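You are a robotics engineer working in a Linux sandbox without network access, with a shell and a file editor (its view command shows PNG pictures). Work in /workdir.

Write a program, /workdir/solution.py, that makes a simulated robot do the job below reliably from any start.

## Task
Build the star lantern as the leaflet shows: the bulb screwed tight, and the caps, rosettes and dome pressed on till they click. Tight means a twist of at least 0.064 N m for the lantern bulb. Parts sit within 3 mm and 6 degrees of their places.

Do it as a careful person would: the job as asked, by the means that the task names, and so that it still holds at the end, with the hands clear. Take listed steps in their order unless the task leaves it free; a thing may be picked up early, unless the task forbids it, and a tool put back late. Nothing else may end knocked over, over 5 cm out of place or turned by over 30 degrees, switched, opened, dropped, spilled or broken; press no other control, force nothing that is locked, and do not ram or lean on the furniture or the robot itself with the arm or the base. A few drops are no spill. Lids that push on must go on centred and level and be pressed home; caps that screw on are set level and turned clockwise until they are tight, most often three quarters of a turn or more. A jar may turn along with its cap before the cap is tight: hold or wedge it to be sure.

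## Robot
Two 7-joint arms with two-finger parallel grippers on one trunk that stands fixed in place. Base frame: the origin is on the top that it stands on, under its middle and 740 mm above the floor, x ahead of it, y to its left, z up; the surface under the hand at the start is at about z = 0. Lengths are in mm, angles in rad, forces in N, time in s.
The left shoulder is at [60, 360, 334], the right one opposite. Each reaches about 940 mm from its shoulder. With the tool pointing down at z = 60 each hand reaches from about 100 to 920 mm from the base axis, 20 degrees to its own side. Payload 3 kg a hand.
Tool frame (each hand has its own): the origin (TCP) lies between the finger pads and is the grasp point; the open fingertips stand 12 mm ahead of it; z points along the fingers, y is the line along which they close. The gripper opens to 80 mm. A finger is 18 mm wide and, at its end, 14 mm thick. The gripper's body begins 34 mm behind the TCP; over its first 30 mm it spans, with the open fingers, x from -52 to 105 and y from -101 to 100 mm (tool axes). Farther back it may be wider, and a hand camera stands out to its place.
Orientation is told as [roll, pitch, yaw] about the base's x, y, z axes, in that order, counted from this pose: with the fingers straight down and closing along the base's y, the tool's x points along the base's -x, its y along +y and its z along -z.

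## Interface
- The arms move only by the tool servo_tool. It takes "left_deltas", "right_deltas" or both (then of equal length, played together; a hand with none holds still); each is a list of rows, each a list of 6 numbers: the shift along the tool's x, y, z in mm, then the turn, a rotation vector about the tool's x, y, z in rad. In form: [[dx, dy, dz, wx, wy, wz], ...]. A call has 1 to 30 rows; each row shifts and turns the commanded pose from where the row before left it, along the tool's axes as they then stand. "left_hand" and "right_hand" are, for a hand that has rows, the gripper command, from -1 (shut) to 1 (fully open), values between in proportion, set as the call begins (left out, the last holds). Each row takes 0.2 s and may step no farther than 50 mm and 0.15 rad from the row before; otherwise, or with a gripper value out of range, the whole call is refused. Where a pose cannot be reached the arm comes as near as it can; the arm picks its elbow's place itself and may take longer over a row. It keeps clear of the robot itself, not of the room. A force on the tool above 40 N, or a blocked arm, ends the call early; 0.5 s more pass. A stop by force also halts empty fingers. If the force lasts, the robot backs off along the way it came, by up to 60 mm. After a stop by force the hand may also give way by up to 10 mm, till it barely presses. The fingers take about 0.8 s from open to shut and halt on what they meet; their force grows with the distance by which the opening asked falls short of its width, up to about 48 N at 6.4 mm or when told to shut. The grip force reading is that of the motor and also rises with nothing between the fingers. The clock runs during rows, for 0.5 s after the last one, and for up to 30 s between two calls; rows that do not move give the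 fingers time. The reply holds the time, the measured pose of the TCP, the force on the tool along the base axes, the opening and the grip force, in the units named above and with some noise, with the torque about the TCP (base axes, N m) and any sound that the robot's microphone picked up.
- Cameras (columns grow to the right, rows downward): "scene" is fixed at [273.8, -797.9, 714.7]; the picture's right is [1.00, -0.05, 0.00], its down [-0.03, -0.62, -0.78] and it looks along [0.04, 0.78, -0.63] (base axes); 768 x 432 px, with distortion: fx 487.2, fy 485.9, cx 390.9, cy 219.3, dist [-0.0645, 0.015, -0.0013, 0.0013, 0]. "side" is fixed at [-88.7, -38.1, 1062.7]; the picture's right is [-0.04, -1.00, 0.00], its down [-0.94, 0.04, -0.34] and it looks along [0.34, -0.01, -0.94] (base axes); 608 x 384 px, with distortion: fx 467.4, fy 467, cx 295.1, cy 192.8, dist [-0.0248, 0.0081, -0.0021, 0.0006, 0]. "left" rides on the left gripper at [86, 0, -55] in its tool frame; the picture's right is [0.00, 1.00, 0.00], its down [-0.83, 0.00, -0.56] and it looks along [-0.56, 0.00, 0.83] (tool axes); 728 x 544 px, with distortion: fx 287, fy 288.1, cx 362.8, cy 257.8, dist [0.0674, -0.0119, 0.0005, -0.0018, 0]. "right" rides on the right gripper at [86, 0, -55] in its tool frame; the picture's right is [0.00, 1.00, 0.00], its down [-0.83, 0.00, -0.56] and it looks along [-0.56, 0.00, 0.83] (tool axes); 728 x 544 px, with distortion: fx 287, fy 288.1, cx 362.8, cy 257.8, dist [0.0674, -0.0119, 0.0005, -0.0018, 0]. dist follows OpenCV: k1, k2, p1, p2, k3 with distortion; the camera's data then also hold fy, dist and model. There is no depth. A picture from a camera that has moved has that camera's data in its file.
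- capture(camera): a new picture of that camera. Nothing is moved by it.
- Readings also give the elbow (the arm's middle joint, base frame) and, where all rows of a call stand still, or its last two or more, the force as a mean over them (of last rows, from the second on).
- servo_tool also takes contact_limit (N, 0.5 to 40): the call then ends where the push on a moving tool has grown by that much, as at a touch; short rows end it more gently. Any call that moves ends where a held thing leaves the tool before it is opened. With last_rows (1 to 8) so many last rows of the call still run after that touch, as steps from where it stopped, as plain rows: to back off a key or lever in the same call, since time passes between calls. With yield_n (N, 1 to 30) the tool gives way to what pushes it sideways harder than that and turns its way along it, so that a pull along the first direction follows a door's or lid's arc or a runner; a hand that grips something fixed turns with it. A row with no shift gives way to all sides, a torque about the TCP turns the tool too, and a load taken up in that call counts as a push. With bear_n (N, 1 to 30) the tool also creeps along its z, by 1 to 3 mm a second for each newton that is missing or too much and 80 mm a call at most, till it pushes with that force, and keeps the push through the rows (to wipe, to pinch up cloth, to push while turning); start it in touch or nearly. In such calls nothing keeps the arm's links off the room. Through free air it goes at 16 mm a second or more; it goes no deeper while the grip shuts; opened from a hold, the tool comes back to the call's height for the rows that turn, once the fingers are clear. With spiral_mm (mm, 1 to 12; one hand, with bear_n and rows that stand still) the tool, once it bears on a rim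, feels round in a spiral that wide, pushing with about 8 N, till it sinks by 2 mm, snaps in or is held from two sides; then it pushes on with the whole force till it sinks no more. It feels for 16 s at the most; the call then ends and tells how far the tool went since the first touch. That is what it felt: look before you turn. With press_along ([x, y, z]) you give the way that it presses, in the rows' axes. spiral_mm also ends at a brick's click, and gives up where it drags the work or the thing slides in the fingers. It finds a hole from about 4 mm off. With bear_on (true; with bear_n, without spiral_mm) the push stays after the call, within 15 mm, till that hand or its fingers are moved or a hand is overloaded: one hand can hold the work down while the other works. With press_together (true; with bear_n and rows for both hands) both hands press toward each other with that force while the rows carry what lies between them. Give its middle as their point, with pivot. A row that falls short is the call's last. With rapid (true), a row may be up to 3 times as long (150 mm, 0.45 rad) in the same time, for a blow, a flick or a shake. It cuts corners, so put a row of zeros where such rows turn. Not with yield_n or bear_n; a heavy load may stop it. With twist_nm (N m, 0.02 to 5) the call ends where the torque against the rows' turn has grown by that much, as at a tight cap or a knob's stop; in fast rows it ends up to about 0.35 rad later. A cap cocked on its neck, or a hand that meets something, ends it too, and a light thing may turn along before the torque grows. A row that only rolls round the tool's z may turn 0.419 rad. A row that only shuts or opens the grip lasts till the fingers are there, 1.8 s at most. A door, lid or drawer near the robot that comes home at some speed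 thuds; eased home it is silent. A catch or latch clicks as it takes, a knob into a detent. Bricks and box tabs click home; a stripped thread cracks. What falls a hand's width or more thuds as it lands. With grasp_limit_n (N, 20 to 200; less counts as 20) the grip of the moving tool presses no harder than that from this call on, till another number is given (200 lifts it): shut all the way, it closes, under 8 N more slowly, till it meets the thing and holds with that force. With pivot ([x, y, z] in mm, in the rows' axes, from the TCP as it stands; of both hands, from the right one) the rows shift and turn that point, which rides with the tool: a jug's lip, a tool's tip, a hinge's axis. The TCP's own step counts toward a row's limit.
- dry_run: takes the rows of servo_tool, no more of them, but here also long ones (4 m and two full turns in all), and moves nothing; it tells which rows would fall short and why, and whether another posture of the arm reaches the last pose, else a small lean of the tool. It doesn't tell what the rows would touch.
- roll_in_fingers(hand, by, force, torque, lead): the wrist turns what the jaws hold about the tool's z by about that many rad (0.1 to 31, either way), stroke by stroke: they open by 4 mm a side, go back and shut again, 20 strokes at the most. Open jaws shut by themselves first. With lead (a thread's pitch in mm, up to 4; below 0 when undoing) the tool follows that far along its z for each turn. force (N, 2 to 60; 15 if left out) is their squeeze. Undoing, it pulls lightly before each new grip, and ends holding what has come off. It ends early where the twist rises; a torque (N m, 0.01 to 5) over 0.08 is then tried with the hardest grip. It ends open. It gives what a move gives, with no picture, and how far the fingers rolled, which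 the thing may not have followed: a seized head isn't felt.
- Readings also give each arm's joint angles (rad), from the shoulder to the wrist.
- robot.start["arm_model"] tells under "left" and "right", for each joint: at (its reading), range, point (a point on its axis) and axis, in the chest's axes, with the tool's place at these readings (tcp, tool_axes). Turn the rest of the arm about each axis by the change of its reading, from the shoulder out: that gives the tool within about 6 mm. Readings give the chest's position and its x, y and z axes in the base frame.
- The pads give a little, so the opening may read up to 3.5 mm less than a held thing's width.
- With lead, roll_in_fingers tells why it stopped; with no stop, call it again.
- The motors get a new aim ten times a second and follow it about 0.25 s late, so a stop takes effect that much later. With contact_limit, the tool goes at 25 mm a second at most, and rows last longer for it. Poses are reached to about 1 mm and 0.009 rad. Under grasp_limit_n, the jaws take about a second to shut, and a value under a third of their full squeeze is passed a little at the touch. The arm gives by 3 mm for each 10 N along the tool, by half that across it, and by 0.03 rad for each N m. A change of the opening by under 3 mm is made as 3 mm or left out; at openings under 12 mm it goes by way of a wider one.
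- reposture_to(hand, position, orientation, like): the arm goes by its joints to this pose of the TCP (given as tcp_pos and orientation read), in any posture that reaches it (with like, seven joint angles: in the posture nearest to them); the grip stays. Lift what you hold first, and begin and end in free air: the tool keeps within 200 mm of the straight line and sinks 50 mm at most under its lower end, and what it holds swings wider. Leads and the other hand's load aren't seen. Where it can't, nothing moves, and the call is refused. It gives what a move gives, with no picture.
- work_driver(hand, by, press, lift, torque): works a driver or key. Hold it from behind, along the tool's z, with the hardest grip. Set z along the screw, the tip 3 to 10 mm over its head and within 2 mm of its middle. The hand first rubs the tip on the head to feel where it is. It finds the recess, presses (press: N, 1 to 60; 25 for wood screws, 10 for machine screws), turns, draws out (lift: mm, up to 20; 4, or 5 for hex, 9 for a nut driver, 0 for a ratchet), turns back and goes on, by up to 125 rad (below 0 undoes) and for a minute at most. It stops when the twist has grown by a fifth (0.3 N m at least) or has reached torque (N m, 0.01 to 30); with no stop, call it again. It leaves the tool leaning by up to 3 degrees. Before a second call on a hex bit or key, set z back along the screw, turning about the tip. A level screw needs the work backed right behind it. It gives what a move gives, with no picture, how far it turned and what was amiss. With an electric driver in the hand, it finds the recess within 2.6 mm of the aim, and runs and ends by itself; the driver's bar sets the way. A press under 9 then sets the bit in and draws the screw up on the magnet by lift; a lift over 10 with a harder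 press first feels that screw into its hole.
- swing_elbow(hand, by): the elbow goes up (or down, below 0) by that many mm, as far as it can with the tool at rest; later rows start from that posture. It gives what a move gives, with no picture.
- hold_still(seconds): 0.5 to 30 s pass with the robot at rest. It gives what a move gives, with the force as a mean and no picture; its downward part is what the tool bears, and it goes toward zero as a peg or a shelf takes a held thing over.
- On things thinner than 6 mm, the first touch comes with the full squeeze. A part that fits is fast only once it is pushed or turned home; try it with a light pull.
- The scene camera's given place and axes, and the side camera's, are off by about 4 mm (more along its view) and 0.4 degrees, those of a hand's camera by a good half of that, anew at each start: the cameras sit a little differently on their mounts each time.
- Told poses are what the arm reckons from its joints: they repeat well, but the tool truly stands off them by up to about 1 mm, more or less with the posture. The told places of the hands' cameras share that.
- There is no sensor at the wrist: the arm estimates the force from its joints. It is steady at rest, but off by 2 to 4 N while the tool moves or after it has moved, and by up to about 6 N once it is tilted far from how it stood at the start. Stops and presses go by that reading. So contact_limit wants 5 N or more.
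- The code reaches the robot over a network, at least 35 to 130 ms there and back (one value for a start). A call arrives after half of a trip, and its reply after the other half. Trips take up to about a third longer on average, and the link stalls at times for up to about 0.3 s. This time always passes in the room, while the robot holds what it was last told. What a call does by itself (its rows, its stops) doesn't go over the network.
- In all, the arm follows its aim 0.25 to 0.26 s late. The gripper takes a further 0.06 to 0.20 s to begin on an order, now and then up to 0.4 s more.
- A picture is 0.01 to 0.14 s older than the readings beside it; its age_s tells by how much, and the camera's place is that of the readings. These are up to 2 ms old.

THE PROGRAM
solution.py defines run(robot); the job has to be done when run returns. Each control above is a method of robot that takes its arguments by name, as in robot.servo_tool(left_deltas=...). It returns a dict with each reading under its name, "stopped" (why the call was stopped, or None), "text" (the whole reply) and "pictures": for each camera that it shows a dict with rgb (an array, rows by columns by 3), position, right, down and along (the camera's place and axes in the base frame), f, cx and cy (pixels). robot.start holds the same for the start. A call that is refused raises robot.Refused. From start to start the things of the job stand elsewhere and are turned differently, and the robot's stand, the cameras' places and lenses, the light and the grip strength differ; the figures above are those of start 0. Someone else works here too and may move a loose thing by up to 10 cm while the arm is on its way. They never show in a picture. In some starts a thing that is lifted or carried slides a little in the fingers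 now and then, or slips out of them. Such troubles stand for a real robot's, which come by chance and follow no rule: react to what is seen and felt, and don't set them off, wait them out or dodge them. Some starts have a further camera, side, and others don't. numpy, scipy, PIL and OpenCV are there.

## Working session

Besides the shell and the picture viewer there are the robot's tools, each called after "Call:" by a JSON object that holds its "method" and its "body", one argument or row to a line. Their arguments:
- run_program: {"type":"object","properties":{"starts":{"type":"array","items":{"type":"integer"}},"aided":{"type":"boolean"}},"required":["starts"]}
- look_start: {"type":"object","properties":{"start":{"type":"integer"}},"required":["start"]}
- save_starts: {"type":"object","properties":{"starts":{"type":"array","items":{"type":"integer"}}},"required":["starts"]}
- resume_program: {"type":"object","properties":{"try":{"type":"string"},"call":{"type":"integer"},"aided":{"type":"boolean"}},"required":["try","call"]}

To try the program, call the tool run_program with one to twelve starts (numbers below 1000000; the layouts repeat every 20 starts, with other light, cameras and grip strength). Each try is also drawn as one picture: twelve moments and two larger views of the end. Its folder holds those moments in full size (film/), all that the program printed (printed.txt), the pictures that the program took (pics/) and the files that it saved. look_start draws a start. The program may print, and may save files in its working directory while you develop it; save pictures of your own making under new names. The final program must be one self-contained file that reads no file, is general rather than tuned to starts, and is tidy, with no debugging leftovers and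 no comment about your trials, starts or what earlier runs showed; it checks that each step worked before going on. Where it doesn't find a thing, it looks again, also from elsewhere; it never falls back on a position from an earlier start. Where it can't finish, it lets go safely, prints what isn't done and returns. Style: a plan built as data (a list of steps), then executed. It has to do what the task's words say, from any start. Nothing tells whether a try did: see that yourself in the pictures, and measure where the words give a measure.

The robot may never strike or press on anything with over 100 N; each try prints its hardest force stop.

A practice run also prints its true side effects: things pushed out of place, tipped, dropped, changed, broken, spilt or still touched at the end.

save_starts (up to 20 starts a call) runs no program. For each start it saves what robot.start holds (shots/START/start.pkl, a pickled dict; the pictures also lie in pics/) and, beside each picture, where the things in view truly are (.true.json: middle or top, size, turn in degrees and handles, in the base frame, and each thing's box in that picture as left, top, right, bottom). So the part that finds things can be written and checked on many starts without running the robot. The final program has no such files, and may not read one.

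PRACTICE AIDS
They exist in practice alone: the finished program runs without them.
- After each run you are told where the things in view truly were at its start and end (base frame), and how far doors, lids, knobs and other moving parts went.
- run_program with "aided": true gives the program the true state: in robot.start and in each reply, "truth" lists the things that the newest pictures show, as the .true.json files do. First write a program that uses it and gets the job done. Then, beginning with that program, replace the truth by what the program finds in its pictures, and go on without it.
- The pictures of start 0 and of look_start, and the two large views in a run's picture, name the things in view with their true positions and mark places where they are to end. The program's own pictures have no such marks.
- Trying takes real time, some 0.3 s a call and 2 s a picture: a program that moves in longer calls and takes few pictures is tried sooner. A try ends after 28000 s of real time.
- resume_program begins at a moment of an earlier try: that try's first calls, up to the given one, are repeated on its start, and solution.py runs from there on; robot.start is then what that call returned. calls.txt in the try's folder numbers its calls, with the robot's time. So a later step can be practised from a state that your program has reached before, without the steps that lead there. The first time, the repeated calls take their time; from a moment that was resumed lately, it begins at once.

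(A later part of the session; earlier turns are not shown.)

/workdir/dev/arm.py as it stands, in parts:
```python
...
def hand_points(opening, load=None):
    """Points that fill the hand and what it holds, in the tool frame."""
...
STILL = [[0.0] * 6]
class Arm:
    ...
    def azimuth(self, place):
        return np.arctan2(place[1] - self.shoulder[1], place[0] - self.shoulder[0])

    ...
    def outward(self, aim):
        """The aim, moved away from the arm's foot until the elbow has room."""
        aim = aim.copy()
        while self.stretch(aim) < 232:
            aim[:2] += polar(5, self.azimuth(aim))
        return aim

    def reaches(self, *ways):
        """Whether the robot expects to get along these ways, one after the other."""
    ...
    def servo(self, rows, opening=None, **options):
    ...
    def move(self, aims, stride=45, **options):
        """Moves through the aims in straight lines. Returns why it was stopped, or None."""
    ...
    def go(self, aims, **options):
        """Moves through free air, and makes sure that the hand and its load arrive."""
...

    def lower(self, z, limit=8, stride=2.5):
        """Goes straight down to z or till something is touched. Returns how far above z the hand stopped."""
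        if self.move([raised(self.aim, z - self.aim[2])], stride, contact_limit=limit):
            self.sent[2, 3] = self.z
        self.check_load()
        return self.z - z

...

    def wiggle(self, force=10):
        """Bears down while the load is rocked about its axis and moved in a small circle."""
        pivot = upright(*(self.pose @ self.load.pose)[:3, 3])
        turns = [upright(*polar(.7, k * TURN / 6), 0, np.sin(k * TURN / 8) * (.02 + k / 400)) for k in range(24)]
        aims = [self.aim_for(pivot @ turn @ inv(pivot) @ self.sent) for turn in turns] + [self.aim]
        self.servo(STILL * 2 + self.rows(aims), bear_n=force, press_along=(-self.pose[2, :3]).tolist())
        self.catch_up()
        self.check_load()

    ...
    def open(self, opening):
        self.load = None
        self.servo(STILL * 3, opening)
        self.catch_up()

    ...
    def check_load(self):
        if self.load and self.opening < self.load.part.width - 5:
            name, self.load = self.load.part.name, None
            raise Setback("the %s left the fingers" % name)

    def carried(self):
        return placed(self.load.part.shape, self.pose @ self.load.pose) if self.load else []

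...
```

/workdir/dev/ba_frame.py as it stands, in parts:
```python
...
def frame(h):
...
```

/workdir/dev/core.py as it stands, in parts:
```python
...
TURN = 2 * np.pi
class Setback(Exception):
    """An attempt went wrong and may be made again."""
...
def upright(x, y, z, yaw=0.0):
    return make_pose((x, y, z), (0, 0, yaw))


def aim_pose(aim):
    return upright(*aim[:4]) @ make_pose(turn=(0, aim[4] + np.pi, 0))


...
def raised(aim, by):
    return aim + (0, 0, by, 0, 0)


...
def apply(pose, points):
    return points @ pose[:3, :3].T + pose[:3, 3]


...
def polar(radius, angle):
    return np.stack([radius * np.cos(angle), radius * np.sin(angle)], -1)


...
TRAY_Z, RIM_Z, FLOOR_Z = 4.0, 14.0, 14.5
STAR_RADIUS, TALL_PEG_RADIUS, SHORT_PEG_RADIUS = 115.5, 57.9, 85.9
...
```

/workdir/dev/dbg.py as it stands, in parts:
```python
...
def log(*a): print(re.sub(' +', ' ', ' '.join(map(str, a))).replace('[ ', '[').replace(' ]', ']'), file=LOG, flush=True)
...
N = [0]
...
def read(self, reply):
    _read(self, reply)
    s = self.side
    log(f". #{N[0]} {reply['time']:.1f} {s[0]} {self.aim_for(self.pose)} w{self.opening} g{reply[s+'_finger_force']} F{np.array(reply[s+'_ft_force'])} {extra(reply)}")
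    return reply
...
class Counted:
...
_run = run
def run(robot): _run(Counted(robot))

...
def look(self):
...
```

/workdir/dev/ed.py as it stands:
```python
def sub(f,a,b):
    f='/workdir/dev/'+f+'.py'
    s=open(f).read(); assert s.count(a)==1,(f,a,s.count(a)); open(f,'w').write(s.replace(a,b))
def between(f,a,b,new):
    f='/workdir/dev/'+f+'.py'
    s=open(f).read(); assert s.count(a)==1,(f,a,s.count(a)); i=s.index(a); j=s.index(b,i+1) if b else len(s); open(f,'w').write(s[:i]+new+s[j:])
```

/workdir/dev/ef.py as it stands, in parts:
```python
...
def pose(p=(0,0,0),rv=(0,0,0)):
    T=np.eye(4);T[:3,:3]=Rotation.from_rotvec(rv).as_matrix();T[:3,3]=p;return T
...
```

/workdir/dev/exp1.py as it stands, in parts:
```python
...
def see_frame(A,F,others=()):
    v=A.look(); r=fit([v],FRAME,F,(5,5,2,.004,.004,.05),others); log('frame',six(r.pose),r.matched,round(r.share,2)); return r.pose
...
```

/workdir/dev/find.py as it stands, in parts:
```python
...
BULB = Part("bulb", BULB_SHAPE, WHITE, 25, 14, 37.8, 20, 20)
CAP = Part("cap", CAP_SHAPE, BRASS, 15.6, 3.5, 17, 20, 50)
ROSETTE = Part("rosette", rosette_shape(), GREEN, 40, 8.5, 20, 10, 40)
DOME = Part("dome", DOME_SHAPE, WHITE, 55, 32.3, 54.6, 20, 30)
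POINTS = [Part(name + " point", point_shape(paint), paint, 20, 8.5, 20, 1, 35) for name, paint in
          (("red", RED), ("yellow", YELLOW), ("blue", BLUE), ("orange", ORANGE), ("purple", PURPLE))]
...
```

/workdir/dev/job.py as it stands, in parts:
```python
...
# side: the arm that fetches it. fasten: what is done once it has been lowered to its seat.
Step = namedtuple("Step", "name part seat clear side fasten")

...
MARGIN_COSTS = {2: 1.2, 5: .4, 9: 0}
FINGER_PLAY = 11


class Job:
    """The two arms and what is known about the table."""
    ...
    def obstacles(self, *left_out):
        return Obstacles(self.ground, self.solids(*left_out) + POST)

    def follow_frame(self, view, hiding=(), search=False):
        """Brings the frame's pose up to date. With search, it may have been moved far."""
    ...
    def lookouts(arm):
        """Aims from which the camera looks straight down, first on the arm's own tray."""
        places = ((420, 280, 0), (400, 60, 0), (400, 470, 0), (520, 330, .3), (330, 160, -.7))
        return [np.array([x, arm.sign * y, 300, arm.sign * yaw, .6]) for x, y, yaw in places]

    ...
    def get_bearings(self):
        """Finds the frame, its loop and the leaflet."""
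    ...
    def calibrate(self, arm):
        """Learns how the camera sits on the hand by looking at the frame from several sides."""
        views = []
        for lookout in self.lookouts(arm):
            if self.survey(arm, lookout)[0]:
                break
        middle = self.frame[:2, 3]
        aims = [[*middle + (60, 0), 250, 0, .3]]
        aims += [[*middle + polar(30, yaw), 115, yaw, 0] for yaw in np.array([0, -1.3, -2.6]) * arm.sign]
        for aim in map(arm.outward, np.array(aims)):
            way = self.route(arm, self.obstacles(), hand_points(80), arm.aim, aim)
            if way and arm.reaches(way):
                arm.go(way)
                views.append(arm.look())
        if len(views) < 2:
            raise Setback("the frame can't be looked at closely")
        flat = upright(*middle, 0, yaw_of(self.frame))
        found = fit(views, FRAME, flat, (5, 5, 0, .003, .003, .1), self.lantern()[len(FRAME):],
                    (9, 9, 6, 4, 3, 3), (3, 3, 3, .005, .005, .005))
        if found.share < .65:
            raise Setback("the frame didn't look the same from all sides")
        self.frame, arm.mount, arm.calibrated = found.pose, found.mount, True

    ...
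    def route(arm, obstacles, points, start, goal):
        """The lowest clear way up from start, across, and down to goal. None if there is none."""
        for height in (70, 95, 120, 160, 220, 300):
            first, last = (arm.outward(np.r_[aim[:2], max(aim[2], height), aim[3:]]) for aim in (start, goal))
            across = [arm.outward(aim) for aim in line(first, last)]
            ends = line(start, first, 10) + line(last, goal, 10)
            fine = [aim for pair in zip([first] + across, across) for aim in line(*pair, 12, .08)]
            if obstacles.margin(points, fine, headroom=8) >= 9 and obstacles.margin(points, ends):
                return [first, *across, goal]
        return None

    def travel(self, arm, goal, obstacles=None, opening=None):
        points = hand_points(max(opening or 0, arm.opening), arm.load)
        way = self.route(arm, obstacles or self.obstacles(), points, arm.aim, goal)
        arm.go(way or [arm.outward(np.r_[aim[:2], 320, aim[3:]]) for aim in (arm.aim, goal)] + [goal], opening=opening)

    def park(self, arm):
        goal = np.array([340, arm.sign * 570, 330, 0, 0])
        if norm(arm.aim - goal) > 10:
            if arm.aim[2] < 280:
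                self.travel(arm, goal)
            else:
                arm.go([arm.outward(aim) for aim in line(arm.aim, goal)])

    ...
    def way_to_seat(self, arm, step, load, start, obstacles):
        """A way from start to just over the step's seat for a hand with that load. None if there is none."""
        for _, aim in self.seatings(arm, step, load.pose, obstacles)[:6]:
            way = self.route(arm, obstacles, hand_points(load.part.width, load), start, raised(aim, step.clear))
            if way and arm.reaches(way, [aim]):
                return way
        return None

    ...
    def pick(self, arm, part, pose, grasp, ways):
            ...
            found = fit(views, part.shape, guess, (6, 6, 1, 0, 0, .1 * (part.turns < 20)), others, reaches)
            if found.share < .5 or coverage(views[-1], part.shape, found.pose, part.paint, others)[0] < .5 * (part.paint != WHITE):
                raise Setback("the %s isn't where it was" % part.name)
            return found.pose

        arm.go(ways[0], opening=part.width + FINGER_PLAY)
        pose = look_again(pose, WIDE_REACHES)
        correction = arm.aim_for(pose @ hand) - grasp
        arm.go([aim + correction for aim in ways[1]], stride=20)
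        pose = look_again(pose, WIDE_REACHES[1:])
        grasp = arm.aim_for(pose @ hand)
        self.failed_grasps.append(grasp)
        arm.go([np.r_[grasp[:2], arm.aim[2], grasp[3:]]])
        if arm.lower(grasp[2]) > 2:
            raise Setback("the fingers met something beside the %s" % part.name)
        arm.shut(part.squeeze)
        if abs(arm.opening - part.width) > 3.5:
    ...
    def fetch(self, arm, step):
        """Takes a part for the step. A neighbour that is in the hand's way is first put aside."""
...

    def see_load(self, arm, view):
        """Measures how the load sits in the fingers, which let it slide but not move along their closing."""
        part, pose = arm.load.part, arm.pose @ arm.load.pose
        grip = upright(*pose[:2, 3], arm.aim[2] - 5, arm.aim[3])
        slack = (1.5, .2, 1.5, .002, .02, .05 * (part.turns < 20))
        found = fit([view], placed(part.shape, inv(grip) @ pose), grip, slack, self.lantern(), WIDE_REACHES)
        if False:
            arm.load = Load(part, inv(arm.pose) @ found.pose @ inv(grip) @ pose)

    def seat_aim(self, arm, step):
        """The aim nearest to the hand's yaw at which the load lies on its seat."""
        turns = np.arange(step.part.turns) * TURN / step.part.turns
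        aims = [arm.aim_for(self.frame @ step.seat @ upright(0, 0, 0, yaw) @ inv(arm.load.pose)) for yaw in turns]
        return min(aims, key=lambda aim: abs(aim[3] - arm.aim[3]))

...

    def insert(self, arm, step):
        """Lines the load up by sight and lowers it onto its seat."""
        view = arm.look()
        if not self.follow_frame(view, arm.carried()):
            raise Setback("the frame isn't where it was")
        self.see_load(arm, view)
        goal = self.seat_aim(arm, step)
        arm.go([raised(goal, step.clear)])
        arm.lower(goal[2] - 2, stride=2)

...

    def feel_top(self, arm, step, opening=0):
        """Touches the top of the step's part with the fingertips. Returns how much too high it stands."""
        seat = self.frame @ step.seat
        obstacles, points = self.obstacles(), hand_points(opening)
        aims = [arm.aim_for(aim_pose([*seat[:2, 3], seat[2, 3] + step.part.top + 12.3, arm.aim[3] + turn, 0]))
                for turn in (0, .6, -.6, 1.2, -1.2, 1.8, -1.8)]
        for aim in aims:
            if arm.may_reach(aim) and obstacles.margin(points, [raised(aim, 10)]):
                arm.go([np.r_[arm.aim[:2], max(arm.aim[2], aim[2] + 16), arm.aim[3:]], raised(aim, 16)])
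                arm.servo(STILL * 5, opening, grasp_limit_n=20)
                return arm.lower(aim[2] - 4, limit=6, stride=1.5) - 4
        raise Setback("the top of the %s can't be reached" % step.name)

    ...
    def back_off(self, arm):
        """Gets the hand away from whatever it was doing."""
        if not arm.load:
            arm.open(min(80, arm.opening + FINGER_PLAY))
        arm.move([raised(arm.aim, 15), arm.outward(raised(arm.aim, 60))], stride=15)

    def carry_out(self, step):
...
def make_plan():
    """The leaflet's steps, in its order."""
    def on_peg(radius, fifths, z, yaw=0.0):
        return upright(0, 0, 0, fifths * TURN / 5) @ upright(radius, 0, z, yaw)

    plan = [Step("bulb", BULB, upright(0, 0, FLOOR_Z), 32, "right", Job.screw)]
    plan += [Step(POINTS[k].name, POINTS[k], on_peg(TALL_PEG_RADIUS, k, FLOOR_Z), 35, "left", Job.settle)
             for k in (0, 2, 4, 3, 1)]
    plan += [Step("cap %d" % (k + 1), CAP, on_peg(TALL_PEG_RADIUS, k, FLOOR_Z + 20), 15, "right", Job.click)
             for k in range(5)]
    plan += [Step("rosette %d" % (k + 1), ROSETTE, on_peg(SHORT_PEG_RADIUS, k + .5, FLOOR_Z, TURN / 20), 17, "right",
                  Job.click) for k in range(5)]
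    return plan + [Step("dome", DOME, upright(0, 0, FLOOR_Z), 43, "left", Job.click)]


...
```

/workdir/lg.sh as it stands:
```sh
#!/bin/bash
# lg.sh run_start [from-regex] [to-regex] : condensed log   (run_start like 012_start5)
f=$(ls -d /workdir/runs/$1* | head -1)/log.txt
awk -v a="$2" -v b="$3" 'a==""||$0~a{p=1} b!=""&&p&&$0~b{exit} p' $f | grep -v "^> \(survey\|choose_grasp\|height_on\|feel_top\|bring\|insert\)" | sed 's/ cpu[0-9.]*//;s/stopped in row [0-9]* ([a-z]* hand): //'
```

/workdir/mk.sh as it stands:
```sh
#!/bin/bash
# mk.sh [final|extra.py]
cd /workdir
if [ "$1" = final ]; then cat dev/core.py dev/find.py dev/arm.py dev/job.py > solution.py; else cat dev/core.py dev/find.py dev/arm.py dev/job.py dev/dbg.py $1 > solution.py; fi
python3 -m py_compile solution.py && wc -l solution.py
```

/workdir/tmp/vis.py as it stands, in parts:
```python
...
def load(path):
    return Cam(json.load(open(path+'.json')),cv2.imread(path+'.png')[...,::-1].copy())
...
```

```bash
cd /workdir && cp -r dev dev_018
python3 - <<'E'
exec(open('/workdir/dev/ed.py').read())
sub('arm','''    def lower(self, z, limit=8, stride=2.5):''','''    def approach(self, way, **options):
        """Goes along a way, and on its last leg feels for anything unforeseen."""
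        self.go(way[:-1], **options)
        self.go(way[-1:], stride=10, contact_limit=12)

    def lower(self, z, limit=8, stride=2.5):''')
sub('arm','''    def wiggle(self, force=10):''','''    def feel_for_hole(self):
        """Bears down and searches in a spiral till the load sinks."""
        self.servo(STILL * 5, bear_n=9, spiral_mm=4, press_along=(-self.pose[2, :3]).tolist())
        self.sent = self.pose.copy()
        self.check_load()

    def wiggle(self, force=10):''')
sub('job','''        for height in (70, 95, 120, 160, 220, 300):
''','''        hang = max(aim[2] - apply(aim_pose(aim), points)[:, 2].min() for aim in (start, goal))
        for height in CARRY_Z + hang + np.array([0, 25, 60, 130, 220]):
''')
sub('job','''FINGER_PLAY = 11
''','''FINGER_PLAY = 11
CARRY_Z = 66
''')
sub('job','''arm.go([aim + correction for aim in ways[1]], stride=20)''','''arm.approach([aim + correction for aim in ways[1]], stride=20)''')
sub('job','''                    arm.go(way)
                    arm.lower(aim[2] - 4''','''                    arm.approach(way)
                    arm.lower(aim[2] - 4''')
sub('job','''        if way:
            arm.go(way)
        return bool(way)''','''        if way:
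            arm.approach(way)
        return bool(way)''')
between('job','    def see_load(','    def seat_aim(','')
between('job','    def insert(','    def feel_top(','''    def see_frame(self, arm):
        if not self.follow_frame(arm.look(), arm.carried()):
            raise Setback("the frame isn't where it was")

    def insert(self, arm, step):
        """Lines the load up by sight and lowers it onto its peg or into its socket."""
        self.see_frame(arm)
        goal = self.seat_aim(arm, step)
        arm.go([raised(goal, step.clear)])
        arm.lower(goal[2] - 2, stride=2)
        if arm.z - goal[2] > step.rest and not arm.clicks:
            arm.feel_for_hole()

    def height_on_seat(self, arm, step):
        """How far the load stands above its seat. Makes sure by sight that it is in line with the seat."""
        self.see_frame(arm)
        offset = (inv(self.frame @ step.seat) @ arm.pose @ arm.load.pose)[:3, 3]
        if norm(offset[:2]) > 4.5:
            raise Setback("the %s missed its seat" % step.name)
        return offset[2]

''')
sub('job','''Step = namedtuple("Step", "name part seat clear side fasten")''','''Step = namedtuple("Step", "name part seat clear rest side fasten")''')
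between('job','    plan = [Step("bulb"','def run(robot)','''    plan = [Step("bulb", BULB, upright(0, 0, FLOOR_Z), 36, 8.5, "right", Job.screw)]
    plan += [Step(POINTS[k].name, POINTS[k], on_peg(TALL_PEG_RADIUS, k, FLOOR_Z), 39, 14, "left", Job.settle)
             for k in (0, 2, 4, 3, 1)]
    plan += [Step("cap %d" % (k + 1), CAP, on_peg(TALL_PEG_RADIUS, k, FLOOR_Z + 20), 19, 4, "right", Job.click)
             for k in range(5)]
    plan += [Step("rosette %d" % (k + 1), ROSETTE, on_peg(SHORT_PEG_RADIUS, k + .5, FLOOR_Z, TURN / 20), 21, 4,
                  "right", Job.click) for k in range(5)]
    return plan + [Step("dome", DOME, upright(0, 0, FLOOR_Z), 47, 4, "left", Job.click)]


''')
E
cat > dev/x6.py <<'E'

import os
S = int(os.getcwd().split('start')[-1]); rng = np.random.default_rng(S)
_seat_aim = Job.seat_aim
def seat_aim(self, arm, step):
    e = polar(rng.uniform(1.5, 3.2), rng.uniform(0, TURN)); log('INJECT', e)
    return _seat_aim(self, arm, step) + np.r_[e, 0, 0, 0]
Job.seat_aim = seat_aim
def things(robot):
    T = robot.hold_still(seconds=.5)['truth']
    return T['things'] if isinstance(T, dict) and 'things' in T else T
def drop(job, arm, step, k):
    job.fetch(arm, step)
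    if not arm.load: return
    way = job.way_to_seat(arm, step, arm.load, arm.aim, job.obstacles())
    if not way: way = job.route(arm, job.obstacles(), hand_points(60, arm.load), arm.aim, arm.outward(np.r_[job.frame[:2, 3], 115, arm.aim[3:]]))
    j = int(rng.integers(max(1, len(way) // 3), len(way) - 2))
    part = arm.load.part
    arm.go(way[:j]); at = arm.aim; arm.load = None
    arm.move(way[j:j + 3][:len(way) - 1 - j], opening=part.width + 12)
    state = dict(part=part.name, at=at, frame=job.frame, done=[s.name for s in job.done], loose=[(p.name, T) for p, T in job.loose], leaflet=job.leaflet, looks=[], close=[], side=arm.side)
    found = []
    for lookout in job.lookouts(arm)[:2]:
        job.travel(arm, lookout, opening=80); arm.look(); state['looks'].append(N[0]); found += things(job.robot)
    word = part.name.split()[0]
    found = [t for t in found if word in t['name'] and 'centre' in t and all(norm(np.array(t['centre'])[:2] - T[:2, 3]) > 20 for p, T in job.loose if p is part)
             and all(norm(np.array(t['centre']) - o) > 4 for o in SEEN) and all(norm(np.array(t['centre'])[:2] - (job.frame @ s.seat)[:2, 3]) > 3 for s in job.done)]
    t = min(found, key=lambda t: norm(at[:2] - t['centre'][:2])) if found else None
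    spot = np.array(t['centre'][:2]) if t else at[:2]
    if t: SEEN.append(np.array(t['centre']))
    state['truth'] = t; spot = spot + rng.uniform(-8, 8, 2)
    msg = (part.name, at[:3].round(), 'r%.0f' % norm(spot - job.frame[:2, 3]), t and (t['centre'], t['tilt']))
    log('DROP', k, *msg); print(*msg)
    for yaw in arm.azimuth(spot) + np.array([0, -1.3, 1.3]):
        aim = arm.outward(np.r_[spot + polar(50, yaw), 115, yaw, 0])
        way = job.route(arm, job.obstacles(), hand_points(80), arm.aim, aim)
        if way and arm.reaches(way):
            arm.go(way); arm.look(); state['close'].append(N[0])
    pickle.dump(state, open('drop_%d.pkl' % k, 'wb'))
SEEN = []
def run(robot):
    robot = Counted(robot); plan, job = make_plan(), Job(robot); job.get_bearings()
    build, drops = (plan[:3], plan[3:6] + plan[16:] + plan[8:11]) if S % 2 else (plan[:7] + plan[11:12], plan[7:11] + plan[12:15] + plan[16:])
    for step in build: job.carry_out(step)
    for k, step in enumerate(drops):
        arm = job.arms[step.side]
        try:
            for other in job.arms.values():
                if other is not arm: job.park(other)
            drop(job, arm, step, k)
        except Setback as e:
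            print('setback', e); job.back_off(arm)
            if arm.load: arm.open(70)
E
./mk.sh dev/x6.py; python3 - <<'E'
import pickle,glob
for f in sorted(glob.glob('/workdir/runs/017_start5/look_*.pkl'))[3:4]:
    print(str(pickle.load(open(f,'rb'))['truth'])[:600])
E
grep -c hold_still runs/*/calls.txt | grep -v ":0"
```

```text
1273 solution.py
None
```

```bash
cd /workdir && f=$(ls shots/3/pics/*.true.json shots/3/*.true.json 2>/dev/null | head -1); echo $f; python3 -c "
import json,sys;T=json.load(open('$f'));print(str(T)[:500]);T=T['things'] if isinstance(T,dict) and 'things' in T else T;print([t['name'] for t in T])"; grep -h "^T" runs/017_start5/log.txt runs/016_start2/log.txt | head -5; python3 - <<'E'
import pickle,glob
for f in sorted(glob.glob('/workdir/runs/01[67]_start[26]/look_*.pkl'))[3::40]:
    print(f,str(pickle.load(open(f,'rb'))['truth'])[:300])
E
```

```text
shots/3/pics/000_left.true.json
{'time_s': 0.0, 'things': [{'name': 'lantern frame', 'centre': [311.0, -2.0, 22.0], 'size': [252.0, 269.0, 43.0], 'yaw': -95.0, 'tilt': 0, 'foot_top_z': [0.0, 43.0], 'box': [200, -32, 513, 114]}, {'name': 'red star point', 'centre': [382.0, 236.0, 14.0], 'size': [68.0, 46.0, 20.0], 'yaw': -89.0, 'tilt': 0, 'foot_top_z': [4.0, 24.0], 'box': [591, -13, 700, 62]}, {'name': 'yellow star point', 'centre': [226.0, 371.0, 14.0], 'size': [68.0, 46.0, 20.0], 'yaw': -107.0, 'tilt': 0, 'foot_top_z': [4.0, 
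['lantern frame', 'red star point', 'yellow star point', 'blue star point', 'orange star point', 'purple star point', 'brass cap', 'brass cap', 'brass cap', 'brass cap', 'brass cap', 'green rosette', 'green rosette', 'green rosette', 'green rosette', 'green rosette']
/workdir/runs/016_start2/look_014.pkl None
/workdir/runs/017_start2/look_074.pkl None
/workdir/runs/017_start2/look_234.pkl None
/workdir/runs/017_start2/look_389.pkl None
/workdir/runs/017_start2/look_549.pkl None
/workdir/runs/017_start6/look_138.pkl None
/workdir/runs/017_start6/look_285.pkl None
/workdir/runs/017_start6/look_399.pkl None
```

```bash
cd /workdir && grep -c "^T" runs/0*/log.txt | grep -v ":0" | head; grep -h "^T" runs/012_start5/log.txt | head -4
```

```text
runs/012_start2/log.txt:30
runs/012_start5/log.txt:30
runs/012_start6/log.txt:28
runs/012_start7/log.txt:28
T 42 lantern frame [-5.02 -6.78 17.14] 0 -89.0 36.8
T 86 red star point [0.96 0.03 0.59] 0 1.0 0.7
T 89 red star point [1.1 -0.11 0.58] 0 1.0 0.7
T 109 blue star point [-0.22 -0.51 -0.49] 0 145.0 145.3
```

Call:
{"method": "run_program", "body": {
  "starts": [15,17,19,18,0,4],
  "aided": true
}}

```text
start 15: the program ran to its end; ended at 570 s after 335 calls; force stops 0; side effects: none; picture: runs/019_start15/film.png
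truly, at the start (base frame, mm): lantern frame middle [333.0, -18.0, 22.0], turned -97.0 degrees; red star point middle [388.0, 250.0, 14.0], turned -79.0 degrees; yellow star point middle [212.0, 357.0, 14.0], turned -97.0 degrees; blue star point middle [385.0, 355.0, 14.0], turned -84.0 degrees; orange star point middle [224.0, 247.0, 14.0], turned -75.0 degrees; purple star point middle [297.0, 358.0, 14.0], turned -94.0 degrees; brass cap middle [257.0, -248.0, 13.0], turned -85.0 degrees; brass cap middle [210.0, -287.0, 13.0], turned -85.0 degrees; brass cap middle [261.0, -323.0, 13.0], turned -85.0 degrees; brass cap middle [218.0, -367.0, 13.0], turned -85.0 degrees; brass cap middle [271.0, -397.0, 13.0], turned -85.0 degrees; green rosette middle [392.0, -238.0, 14.0], turned -85.0 degrees; green rosette middle [400.0, -308.0, 14.0], turned -68.0 degrees; green rosette middle [322.0, -247.0, 14.0], turned -51.0 degrees; green rosette middle [327.0, -317.0, 14.0], turned -34.0 degrees; green rosette middle [335.0, -386.0, 14.0], turned -17.0 degrees
truly, at the end (base frame, mm): lantern frame middle [335.0, -21.0, 22.0], turned -97.0 degrees; red star point middle [399.0, -29.0, 24.0], turned -7.0 degrees; yellow star point middle [296.0, 64.0, 33.0], turned -100.0 degrees; blue star point middle [275.0, 30.0, 24.0], turned 137.0 degrees; orange star point middle [224.0, 247.0, 14.0], turned -75.0 degrees; purple star point middle [356.0, -44.0, 29.0], turned -107.0 degrees; brass cap middle [297.0, -11.0, 23.0], turned 23.0 degrees; brass cap middle [210.0, -287.0, 13.0], turned -85.0 degrees; brass cap middle [261.0, -323.0, 13.0], turned -85.0 degrees; brass cap middle [218.0, -367.0, 13.0], turned -85.0 degrees; brass cap middle [296.0, -151.0,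 8.0], turned 86.0 degrees; green rosette middle [392.0, -238.0, 14.0], turned -85.0 degrees; green rosette middle [400.0, -308.0, 14.0], turned -68.0 degrees; green rosette middle [322.0, -247.0, 14.0], turned -51.0 degrees; green rosette middle [326.0, -317.0, 14.0], turned -34.0 degrees; green rosette middle [335.0, -386.0, 14.0], turned -17.0 degrees
purple point [333.  -2.  89.] r37 ([356.0, -44.0, 29.0], 116)
yellow point [296.  87. 108.] r92 ([296.0, 64.0, 33.0], 11)
dome [461. 213. 110.] r277 None
cap [279. -55.  84.] r40 ([297.0, -11.0, 23.0], 115)
cap [ 288. -260.   84.] r243 ([290.0, -260.0, 13.0], 0)
cap [ 323. -180.   83.] r136 ([296.0, -151.0, 8.0], 90)

start 17: the program ran to its end; ended at 561 s after 332 calls; force stops 0; side effects: none; picture: runs/019_start17/film.png
truly, at the start (base frame, mm): lantern frame middle [303.0, -10.0, 22.0], turned -98.0 degrees; red star point middle [406.0, 224.0, 14.0], turned -91.0 degrees; yellow star point middle [255.0, 365.0, 14.0], turned -109.0 degrees; blue star point middle [424.0, 327.0, 14.0], turned -96.0 degrees; orange star point middle [245.0, 255.0, 14.0], turned -87.0 degrees; purple star point middle [339.0, 349.0, 14.0], turned -106.0 degrees; brass cap middle [265.0, -226.0, 13.0], turned -91.0 degrees; brass cap middle [215.0, -260.0, 13.0], turned -91.0 degrees; brass cap middle [261.0, -301.0, 13.0], turned -91.0 degrees; brass cap middle [213.0, -340.0, 13.0], turned -91.0 degrees; brass cap middle [262.0, -376.0, 13.0], turned -91.0 degrees; green rosette middle [400.0, -232.0, 14.0], turned -91.0 degrees; green rosette middle [401.0, -302.0, 14.0], turned -74.0 degrees; green rosette middle [330.0, -232.0, 14.0], turned -57.0 degrees; green rosette middle [327.0, -302.0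, 14.0], turned -40.0 degrees; green rosette middle [327.0, -372.0, 14.0], turned -23.0 degrees
truly, at the end (base frame, mm): lantern frame middle [303.0, -9.0, 22.0], turned -98.0 degrees; red star point middle [367.0, -17.0, 24.0], turned -8.0 degrees; yellow star point middle [275.0, 158.0, 18.0], turned -111.0 degrees; blue star point middle [243.0, 43.0, 24.0], turned 136.0 degrees; orange star point middle [245.0, 255.0, 14.0], turned -87.0 degrees; purple star point middle [321.0, -21.0, 30.0], turned -131.0 degrees; brass cap middle [231.0, -71.0, 22.0], turned -43.0 degrees; brass cap middle [215.0, -260.0, 13.0], turned -91.0 degrees; brass cap middle [260.0, -110.0, 22.0], turned 33.0 degrees; brass cap middle [213.0, -340.0, 13.0], turned -91.0 degrees; brass cap middle [262.0, -376.0, 13.0], turned -91.0 degrees; green rosette middle [400.0, -232.0, 14.0], turned -91.0 degrees; green rosette middle [401.0, -302.0, 14.0], turned -74.0 degrees; green rosette middle [330.0, -232.0, 14.0], turned -57.0 degrees; green rosette middle [267.0, -238.0, 14.0], turned -51.0 degrees; green rosette middle [327.0, -372.0, 14.0], turned -23.0 degrees
purple point [317.  13.  86.] r30 ([321.0, -21.0, 30.0], 119)
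setback the fingers met something beside the dome
yellow point [280. 186. 102.] r164 ([275.0, 158.0, 18.0], 13)
dome [308. 116. 112.] r132 None
cap [269. -71.  83.] r92 ([231.0, -71.0, 22.0], 90)
cap [ 261. -146.   84.] r162 ([278.0, -161.0, 8.0], 90)
cap [ 299. -106.   82.] r115 ([260.0, -110.0, 22.0], 92)

start 19: the program ran to its end; ended at 696 s after 390 calls; force stops 0; side effects: none; picture: runs/019_start19/film.png
truly, at the start (base frame, mm): lantern frame middle [301.0, 112.0, 22.0], turned -91.0 degrees; red star point middle [379.0, 368.0, 14.0], turned -94.0 degrees; yellow star point middle [235.0, 516.0, 14.0], turned -112.0 degrees; blue star point middle [402.0, 471.0, 14.0], turned -99.0 degrees; orange star point middle [220.0, 407.0, 14.0], turned -90.0 degrees; purple star point middle [318.0, 496.0, 14.0], turned -109.0 degrees; brass cap middle [268.0, -84.0, 13.0], turned -90.0 degrees; brass cap middle [218.0, -119.0, 13.0], turned -90.0 degrees; brass cap middle [265.0, -159.0, 13.0], turned -90.0 degrees; brass cap middle [218.0, -199.0, 13.0], turned -90.0 degrees; brass cap middle [268.0, -234.0, 13.0], turned -90.0 degrees; green rosette middle [403.0, -86.0, 14.0], turned -90.0 degrees; green rosette middle [405.0, -156.0, 14.0], turned -73.0 degrees; green rosette middle [333.0, -89.0, 14.0], turned -56.0 degrees; green rosette middle [331.0, -159.0, 14.0], turned -39.0 degrees; green rosette middle [333.0, -229.0, 14.0], turned -22.0 degrees
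truly, at the end (base frame, mm): lantern frame middle [299.0, 111.0, 22.0], turned -91.0 degrees; red star point middle [364.0, 110.0, 24.0], turned 0.0 degrees; yellow star point middle [311.0, 273.0, 14.0], turned 125.0 degrees; blue star point middle [232.0, 154.0, 24.0], turned 144.0 degrees; orange star point middle [343.0, 186.0, 27.0], turned -104.0 degrees; purple star point middle [348.0, 138.0, 30.0], turned -122.0 degrees; brass cap middle [251.0, 10.0, 23.0], turned 22.0 degrees; brass cap middle [281.0, -28.0, 8.0], turned 62.0 degrees; brass cap middle [304.0, 13.0, 23.0], turned -79.0 degrees; brass cap middle [218.0, -199.0, 13.0], turned -90.0 degrees; brass cap middle [268.0, -234.0, 13.0], turned -90.0 degrees; green rosette middle [403.0, -87.0, 14.0], turned -90.0 degrees; green rosette middle [405.0, -157.0, 14.0], turned -73.0 degrees; green rosette middle [333.0, -89.0, 14.0], turned -56.0 degrees; green rosette middle [331.0, -159.0, 14.0], turned -39.0 degrees; green rosette middle [333.0, -229.0, 14.0], turned -22.0 degrees
red point: the red point rests on the ribs
red point: the red point rests on the ribs
red point: the red point rests on the ribs
purple point [319. 168.  87.] r66 ([348.0, 139.0, 30.0], 140)
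orange point [345. 235. 101.] r91 ([343.0, 186.0, 27.0], 6)
yellow point [326. 252.  88.] r170 ([311.0, 273.0, 14.0], 31)
setback the dome left the fingers
cap [261.  -7.  82.] r120 ([251.0, 10.0, 23.0], 180)
cap [239. -25.  82.] r137 ([281.0, -28.0, 8.0], 90)
cap [301. -21.  81.] r100 ([304.0, 13.0, 23.0], 0)

start 18: the program ran to its end; ended at 831 s after 518 calls; force stops 0; side effects: none; picture: runs/019_start18/film.png
truly, at the start (base frame, mm): lantern frame middle [331.0, -31.0, 22.0], turned -92.0 degrees; red star point middle [394.0, 203.0, 14.0], turned -86.0 degrees; yellow star point middle [232.0, 331.0, 14.0], turned -104.0 degrees; blue star point middle [404.0, 308.0, 14.0], turned -91.0 degrees; orange star point middle [231.0, 221.0, 14.0], turned -82.0 degrees; purple star point middle [317.0, 322.0, 14.0], turned -101.0 degrees; brass cap middle [273.0, -232.0, 13.0], turned -93.0 degrees; brass cap middle [221.0, -264.0, 13.0], turned -93.0 degrees; brass cap middle [266.0, -306.0, 13.0], turned -93.0 degrees; brass cap middle [217.0, -344.0, 13.0], turned -93.0 degrees; brass cap middle [265.0, -381.0, 13.0], turned -93.0 degrees; green rosette middle [408.0, -241.0, 14.0], turned -93.0 degrees; green rosette middle [406.0, -311.0, 14.0], turned -76.0 degrees; green rosette middle [338.0, -240.0, 14.0], turned -59.0 degrees; green rosette middle [332.0, -310.0, 14.0], turned -42.0 degrees; green rosette middle [331.0, -380.0, 14.0], turned -25.0 degrees
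truly, at the end (base frame, mm): lantern frame middle [334.0, -40.0, 22.0], turned -93.0 degrees; red star point middle [399.0, -43.0, 24.0], turned -3.0 degrees; yellow star point middle [351.0, 27.0, 24.0], turned 69.0 degrees; blue star point middle [269.0, 5.0, 24.0], turned 141.0 degrees; orange star point middle [264.0, -79.0, 24.0], turned -147.0 degrees; purple star point middle [344.0, -109.0, 24.0], turned -75.0 degrees; brass cap middle [384.0, -43.0, 43.0], turned -63.0 degrees; brass cap middle [259.0, -142.0, 29.0], turned -84.0 degrees; brass cap middle [326.0, -69.0, 26.0], turned -63.0 degrees; brass cap middle [297.0, -200.0, 13.0], turned -101.0 degrees; brass cap middle [299.0, -140.0, 22.0], turned -138.0 degrees; green rosette middle [398.0, 7.0, 24.0], turned -92.0 degrees; green rosette middle [376.0, -180.0, 15.0], turned 118.0 degrees; green rosette middle [306.0, -172.0, 26.0], turned -43.0 degrees; green rosette middle [373.0, -256.0, 25.0], turned 31.0 degrees; green rosette middle [331.0, -380.0, 14.0], turned -25.0 degrees
cap [ 324. -103.   84.] r28 ([326.0, -69.0, 26.0], 53)
cap [ 284. -117.   84.] r109 ([298.0, -140.0, 22.0], 90)
cap [ 258. -145.   84.] r126 ([259.0, -142.0, 29.0], 0)
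cap [ 297. -200.   85.] r168 ([297.0, -200.0, 13.0], 0)
rosette [ 364. -169.   87.] r150 ([376.0, -181.0, 15.0], 152)
rosette [ 316. -166.   86.] r135 ([306.0, -172.0, 26.0], 41)
rosette [ 308. -195.   88.] r216 ([373.0, -256.0, 25.0], 90)
setback the dome isn't where it was

start 0: the program ran to its end; ended at 1074 s after 1153 calls; force stops 1, the hardest at 40 N; side effects: none; picture: runs/019_start0/film.png
truly, at the start (base frame, mm): lantern frame middle [285.0, 33.0, 22.0], turned -80.0 degrees; red star point middle [368.0, 286.0, 14.0], turned -76.0 degrees; yellow star point middle [186.0, 384.0, 14.0], turned -94.0 degrees; blue star point middle [359.0, 391.0, 14.0], turned -81.0 degrees; orange star point middle [204.0, 275.0, 14.0], turned -72.0 degrees; purple star point middle [272.0, 390.0, 14.0], turned -91.0 degrees; brass cap middle [235.0, -185.0, 13.0], turned -90.0 degrees; brass cap middle [185.0, -220.0, 13.0], turned -90.0 degrees; brass cap middle [232.0, -260.0, 13.0], turned -90.0 degrees; brass cap middle [185.0, -300.0, 13.0], turned -90.0 degrees; brass cap middle [235.0, -335.0, 13.0], turned -90.0 degrees; green rosette middle [370.0, -188.0, 14.0], turned -90.0 degrees; green rosette middle [372.0, -258.0, 14.0], turned -73.0 degrees; green rosette middle [300.0, -190.0, 14.0], turned -56.0 degrees; green rosette middle [298.0, -260.0, 14.0], turned -39.0 degrees; green rosette middle [300.0, -330.0, 14.0], turned -22.0 degrees
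truly, at the end (base frame, mm): lantern frame middle [284.0, 33.0, 22.0], turned -81.0 degrees; red star point middle [348.0, 43.0, 24.0], turned 9.0 degrees; yellow star point middle [324.0, 516.0, 10.0], turned -75.0 degrees; blue star point middle [211.0, 64.0, 24.0], turned 153.0 degrees; orange star point middle [224.0, -19.0, 24.0], turned -136.0 degrees; purple star point middle [307.0, -34.0, 24.0], turned -63.0 degrees; brass cap middle [333.0, 40.0, 43.0], turned -70.0 degrees; brass cap middle [194.0, 7.0, 22.0], turned 28.0 degrees; brass cap middle [246.0, -59.0, 22.0], turned -34.0 degrees; brass cap middle [185.0, -300.0, 13.0], turned -90.0 degrees; brass cap middle [281.0, -76.0, 23.0], turned -88.0 degrees; green rosette middle [336.0, 92.0, 24.0], turned -79.0 degrees; green rosette middle [312.0, -83.0, 30.0], turned -43.0 degrees; green rosette middle [229.0, -39.0, 33.0], turned 29.0 degrees; green rosette middle [246.0, -128.0, 15.0], turned 4.0 degrees; green rosette middle [300.0, -330.0, 14.0], turned -22.0 degrees
orange point: the orange point isn't where it was
yellow point: the yellow point can't be gripped where it is
yellow point: the yellow point can't be gripped where it is
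yellow point: the yellow point can't be gripped where it is
yellow point: the yellow point can't be gripped where it is
yellow point: the yellow point can't be gripped where it is
yellow point: the yellow point can't be gripped where it is
yellow point: the yellow point can't be gripped where it is
yellow point: the yellow point can't be gripped where it is
yellow point: the yellow point can't be gripped where it is
cap [268. -26.  84.] r89 ([242.0, -55.0, 22.0], 90)
cap [211. -56.  84.] r84 ([194.0, 7.0, 22.0], 90)
cap [ 251. -188.   85.] r206 ([251.0, -166.0, 13.0], 0)
cap [ 267. -118.   84.] r106 ([281.0, -76.0, 23.0], 0)
rosette [ 317. -111.   87.] r113 ([312.0, -83.0, 30.0], 3)
rosette [230. -42.  87.] r77 ([229.0, -39.0, 33.0], 11)
rosette [ 279. -119.   88.] r164 ([246.0, -128.0, 15.0], 153)
dome [351. 114. 110.] r111 None

start 4: the program ran to its end; ended at 923 s after 558 calls; force stops 1, the hardest at 40 N; side effects: none; picture: runs/019_start4/film.png
truly, at the start (base frame, mm): lantern frame middle [293.0, -8.0, 22.0], turned -175.0 degrees; red star point middle [404.0, 254.0, 14.0], turned -84.0 degrees; yellow star point middle [238.0, 376.0, 14.0], turned -102.0 degrees; blue star point middle [411.0, 359.0, 14.0], turned -89.0 degrees; orange star point middle [241.0, 266.0, 14.0], turned -80.0 degrees; purple star point middle [324.0, 370.0, 14.0], turned -99.0 degrees; brass cap middle [285.0, -235.0, 13.0], turned -90.0 degrees; brass cap middle [235.0, -270.0, 13.0], turned -90.0 degrees; brass cap middle [282.0, -310.0, 13.0], turned -90.0 degrees; brass cap middle [235.0, -350.0, 13.0], turned -90.0 degrees; brass cap middle [285.0, -385.0, 13.0], turned -90.0 degrees; green rosette middle [420.0, -238.0, 14.0], turned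 -90.0 degrees; green rosette middle [422.0, -308.0, 14.0], turned -73.0 degrees; green rosette middle [350.0, -240.0, 14.0], turned -56.0 degrees; green rosette middle [348.0, -310.0, 14.0], turned -39.0 degrees; green rosette middle [350.0, -380.0, 14.0], turned -22.0 degrees
truly, at the end (base frame, mm): lantern frame middle [291.0, -9.0, 22.0], turned -174.0 degrees; red star point middle [298.0, -72.0, 24.0], turned -84.0 degrees; yellow star point middle [361.0, -15.0, 24.0], turned -12.0 degrees; blue star point middle [325.0, 62.0, 24.0], turned 59.0 degrees; orange star point middle [241.0, 53.0, 24.0], turned 133.0 degrees; purple star point middle [224.0, -29.0, 24.0], turned -156.0 degrees; brass cap middle [296.0, -58.0, 43.0], turned -78.0 degrees; brass cap middle [261.0, -63.0, 22.0], turned -18.0 degrees; brass cap middle [327.0, -131.0, 8.0], turned 14.0 degrees; brass cap middle [240.0, -64.0, 23.0], turned -48.0 degrees; brass cap middle [310.0, -25.0, 23.0], turned -105.0 degrees; green rosette middle [347.0, -64.0, 24.0], turned -102.0 degrees; green rosette middle [378.0, -35.0, 29.0], turned 17.0 degrees; green rosette middle [321.0, -26.0, 40.0], turned -44.0 degrees; green rosette middle [319.0, -168.0, 10.0], turned -7.0 degrees; green rosette middle [350.0, -380.0, 14.0], turned -22.0 degrees
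yellow point: the yellow point isn't where it was
cap [ 326. -122.   84.] r144 ([327.0, -131.0, 8.0], 90)
cap [314. -29.  84.] r31 ([310.0, -25.0, 23.0], 138)
cap [ 247. -111.   84.] r74 ([261.0, -63.0, 22.0], 90)
cap [243. -95.  84.] r81 ([240.0, -64.0, 23.0], 0)
setback the rosette left the fingers
rosette [313. -58.  86.] r49 ([321.0, -26.0, 40.0], 34)
rosette [ 324. -179.   87.] r169 ([319.0, -168.0, 10.0], 0)
dome [393. 104. 110.] r154 None
```

```bash
cd /workdir && for s in 15 19 18; do grep -h -B1 -A3 "spiral\|felt\|since the first" runs/019_start$s/log.txt | grep -v "^>\|fit_frame\|^--" | cut -c1-330 | head -12; done; echo; cat runs/019_start*/log.txt | grep "^\. " | grep -i "first touch\|spiral" | sed 's/.*\] //;s/-\?[0-9][0-9.]*/N/g' | sort | uniq -c
```

```text
. #141 325.4 l [353.4 108.6 67. 0.61 -0.] w18.3 g30.9 F[-1. -0.7 -1.] stopped in row 6 (left hand): TOUCH
. #142 335.3 l [348. 108.5 40. 0.61 -0.01] w18.3 g31.3 F[-1. -1.4 -2.4] the left tool went since the first touch: [-5.2, 0.3, -0.2] | stopped in row 5 (left hand): it sank and bears again, or is held from two sides; the commanded pose is now the measured one
T 143 red star point [-1.55 0.01 5.68] 0 -1.0 -1.0
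. #116 258.1 l [274.5 -1.8 63.7 -1.29 -0.] w18.4 g38.5 F[0.1 -0.5 0.8] stopped in row 9 (left hand): TOUCH
. #117 263.3 l [276.4 0.2 34.4 -1.29 -0.] w18.6 g38.2 F[0. 0.9 1.5] the left tool went since the first touch: [1.7, 2.2, -29.0] | stopped in row 5 (left hand): it sank and bears again, or is held from two sides; the commanded pose is now the measured one
T 118 blue star point [-0.97 0.15 -0.1] 0 142.0 142.2
. #140 293.1 l [337.9 -90.8 56.7 -0.34 0.21] w18.9 g38.3 F[1.7 2.1 0.1] stopped in row 13 (left hand): TOUCH
. #141 302.2 l [340. -92.1 36.7 -0.34 0.21] w19.2 g38.4 F[0.6 -2.5 0.6] the left tool went since the first touch: [2.1, -0.3, -0.2] | stopped in row 5 (left hand): it sank and bears again, or is held from two sides; the commanded pose is now the measured one
T 142 purple star point [0.05 0.06 0.13] 0 -73.0 -73.7
. #228 432.1 l [344.2 16.5 54.2 -1.92 0.] w18.6 g38.0 F[0.6 2. -0.1] stopped in row 12 (left hand): TOUCH
. #229 435.5 l [343.4 16.7 33.7 -1.92 0.] w18.6 g38.3 F[0.8 0.6 0.] the left tool went since the first touch: [-0.2, 0.1, -20.0] | stopped in row 5 (left hand): it sank and bears again, or is held from two sides; the commanded pose is now the measured one
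T 230 yellow star point [-0.65 -0.19 -0.73] 0 70.0 70.1
. #253 470.3 r [381.6 -40.2 57.9 0.92 0.21] w14.9 g38.5 F[0.3 3.3 -1.7] stopped in row 10 (right hand): TOUCH
. #254 477.8 r [381.9 -44.1 52.6 0.92 0.21] w14.9 g38.0 F[1.3 2. 1.1] the right tool went since the first touch: [0.4, -4.0, -4.6] | stopped in row 5 (right hand): it sank and bears again, or is held from two sides; the commanded pose is now the measured one
T 255 brass cap [-0.26 -0.86 -0.45] 1 -62.0 16.8

      2 | heard: snap | stopped in row N (right hand): it sank and bears again, or is held from two sides; the commanded pose is now the measured one
     10 | stopped in row N (left hand): it sank and bears again, or is held from two sides; the commanded pose is now the measured one
      3 | stopped in row N (right hand): it sank and bears again, or is held from two sides; the commanded pose is now the measured one
```

```bash
cd /workdir && for s in 19 4; do n=$(grep -n "left the tool" runs/019_start$s/log.txt | head -1 | cut -d: -f1); sed -n "$((n-5)),$((n+2))p" runs/019_start$s/log.txt | cut -c1-200; echo; done; ./lg.sh 019_start0 "carry_out orange" "carry_out cap" | grep -v "^? dry\|fit_frame\|^\. " | cut -c1-160 | uniq -c | head -40
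```

```text
~ #286 look_again [293.27 387.59 5.76 -0. 0. -47.79] d[0.07 0.07 -0.13 -0. 0. 0.] n232 s0.89
. #287 550.8 l [293.8 388.3 81.1 0.11 0.38] w66.0 g0.0 F[-0.9 -1.3 -2.4] 
. #288 553.9 l [293.6 387.6 52.8 0.11 0.38] w66.0 g0.0 F[-0.4 -0.1 -0.8] 
. #289 556.5 l [293.6 387.6 52.8 0.11 0.38] w55.2 g24.7 F[-0.4 -0.2 -0.7] 
REF 290
. #291 558.0 l [293.4 388.2 80.5 0.11 0.38] w42.3 g0.0 F[0.1 -1.2 -1.8] stopped in row 4 (left hand): the held thing left the tool; the commanded pose is now the measured one
! SETBACK pick the dome left the fingers
. #292 559.6 l [293.5 388.2 80.5 0.11 0.38] w53.4 g0.1 F[0. -1.3 -1.8] 

. #453 774.1 r [422. -307. 41.4 -0.02 -0.] w50.7 g0.1 F[-0.2 -0.9 0.2] 
. #454 776.4 r [422. -307.4 24.7 -0.02 0.] w50.7 g0.1 F[-1.1 0.6 0.4] 
. #455 778.9 r [422. -307.3 24.7 -0.02 -0.] w39.1 g36.2 F[-1. 0.7 0.3] 
REF 456
. #457 780.2 r [422.2 -307.6 41.6 -0.02 -0.] w39.1 g36.2 F[-1. -2.4 2.] 
. #459 784.1 r [377.2 -28.4 86.7 1.62 -0.] w23.4 g0.1 F[-1.5 -0.4 -2.4] stopped in row 15 (right hand): the held thing left the tool; the commanded pose is now the measured one
. #460 785.7 r [377.2 -28.5 86.7 1.62 -0.] w34.4 g0.0 F[-1.4 -0.5 -2.4] 
. #461 787.7 r [377.2 -28.4 147. 1.62 -0.] w34.4 g0.2 F[-2.5 -1.7 0.1] 

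      1 > carry_out orange point
      1 < survey True dom(283,279) yel(187,399) ora(199,289)
      1 < choose_grasp None
      1 < choose_grasp [199.15 289.34 27.44 -0.63 0.73]
      1 < choose_grasp [282.75 278.97 50.8 -0.23 0.38]
      1 > pick dome
      1 ~ #154 look_again [281.03 279.71 5.84 -0. 0. 22.62] d[-1.3 1.35 1.84 0. 0. 0.] n107 s0.95
      1 ~ #157 look_again [280.88 279.82 5.45 -0. -0. 22.62] d[-0.1 0.16 -0.39 -0. -0. -0.] n234 s0.95
      1 REF 161
      1 > set_down
      1 < survey True yel(187,399) ora(199,289)
      1 < choose_grasp [199.32 289.38 27.5 -1.25 0.63]
      1 > pick orange point
      1 ~ #179 look_again [200.2 289.22 5.06 0. -0. -71.25] d[0.44 0.79 1.06 0. -0. 0.55] n51 s0.84
      1 ~ #182 look_again [200.02 288.69 5.77 0. -0. -72.28] d[0.44 -0.34 0.72 0. 0. -1.03] n145 s0.94
      1 REF 186
      1 < bring False
      1 > set_down
      1 < survey True dom(402,169) yel(187,400) ora(319,530)
      1 < choose_grasp [319.49 529.77 20.5 0.58 -0.]
      1 > pick orange point
      1 ~ #200 look_again [319.95 529.53 -0.61 -0. -0. 33.04] d[0.25 -0.45 -0.61 -0. -0. -0.17] n90 s0.99
      1 ~ #203 look_again [319.99 529.56 -0.88 -0. -0. 33.01] d[0.05 0. -0.27 -0. -0. -0.03] n84 s0.45
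      1 ! SETBACK pick the orange point isn't where it was
      1 < survey True dom(402,169) yel(187,400) ora(409,541)
      1 < choose_grasp [408.76 541.19 20.5 0.79 -0.]
      1 > pick orange point
      1 ~ #211 look_again [408.94 540.4 -0.09 -0. 0. 26.93] d[-0.2 -0.78 -0.09 -0. 0. -0.08] n87 s0.96
      1 ~ #214 look_again [409.05 540.46 -0.24 -0. 0. 26.9] d[0.13 0.01 -0.15 -0. 0. -0.02] n172 s0.92
      1 REF 218
      1 < bring True
      1 T 223 orange star point [-0. 0.01 -0.3] 0 -135.0 -135.3
      1 INJECT [2.23 -0.96]
      1 > settle orange point
      1 T 227 orange star point [0.12 0.15 -0.38] 0 -135.0 -135.6
      1 < height_on_seat [-0.32 -0.15 -0.96 -0.14 0.47 -0.28]
      1 > carry_out yellow point
      1 < survey True yel(187,399)
      5 < choose_grasp None
      1 < survey True yel(187,399)
```

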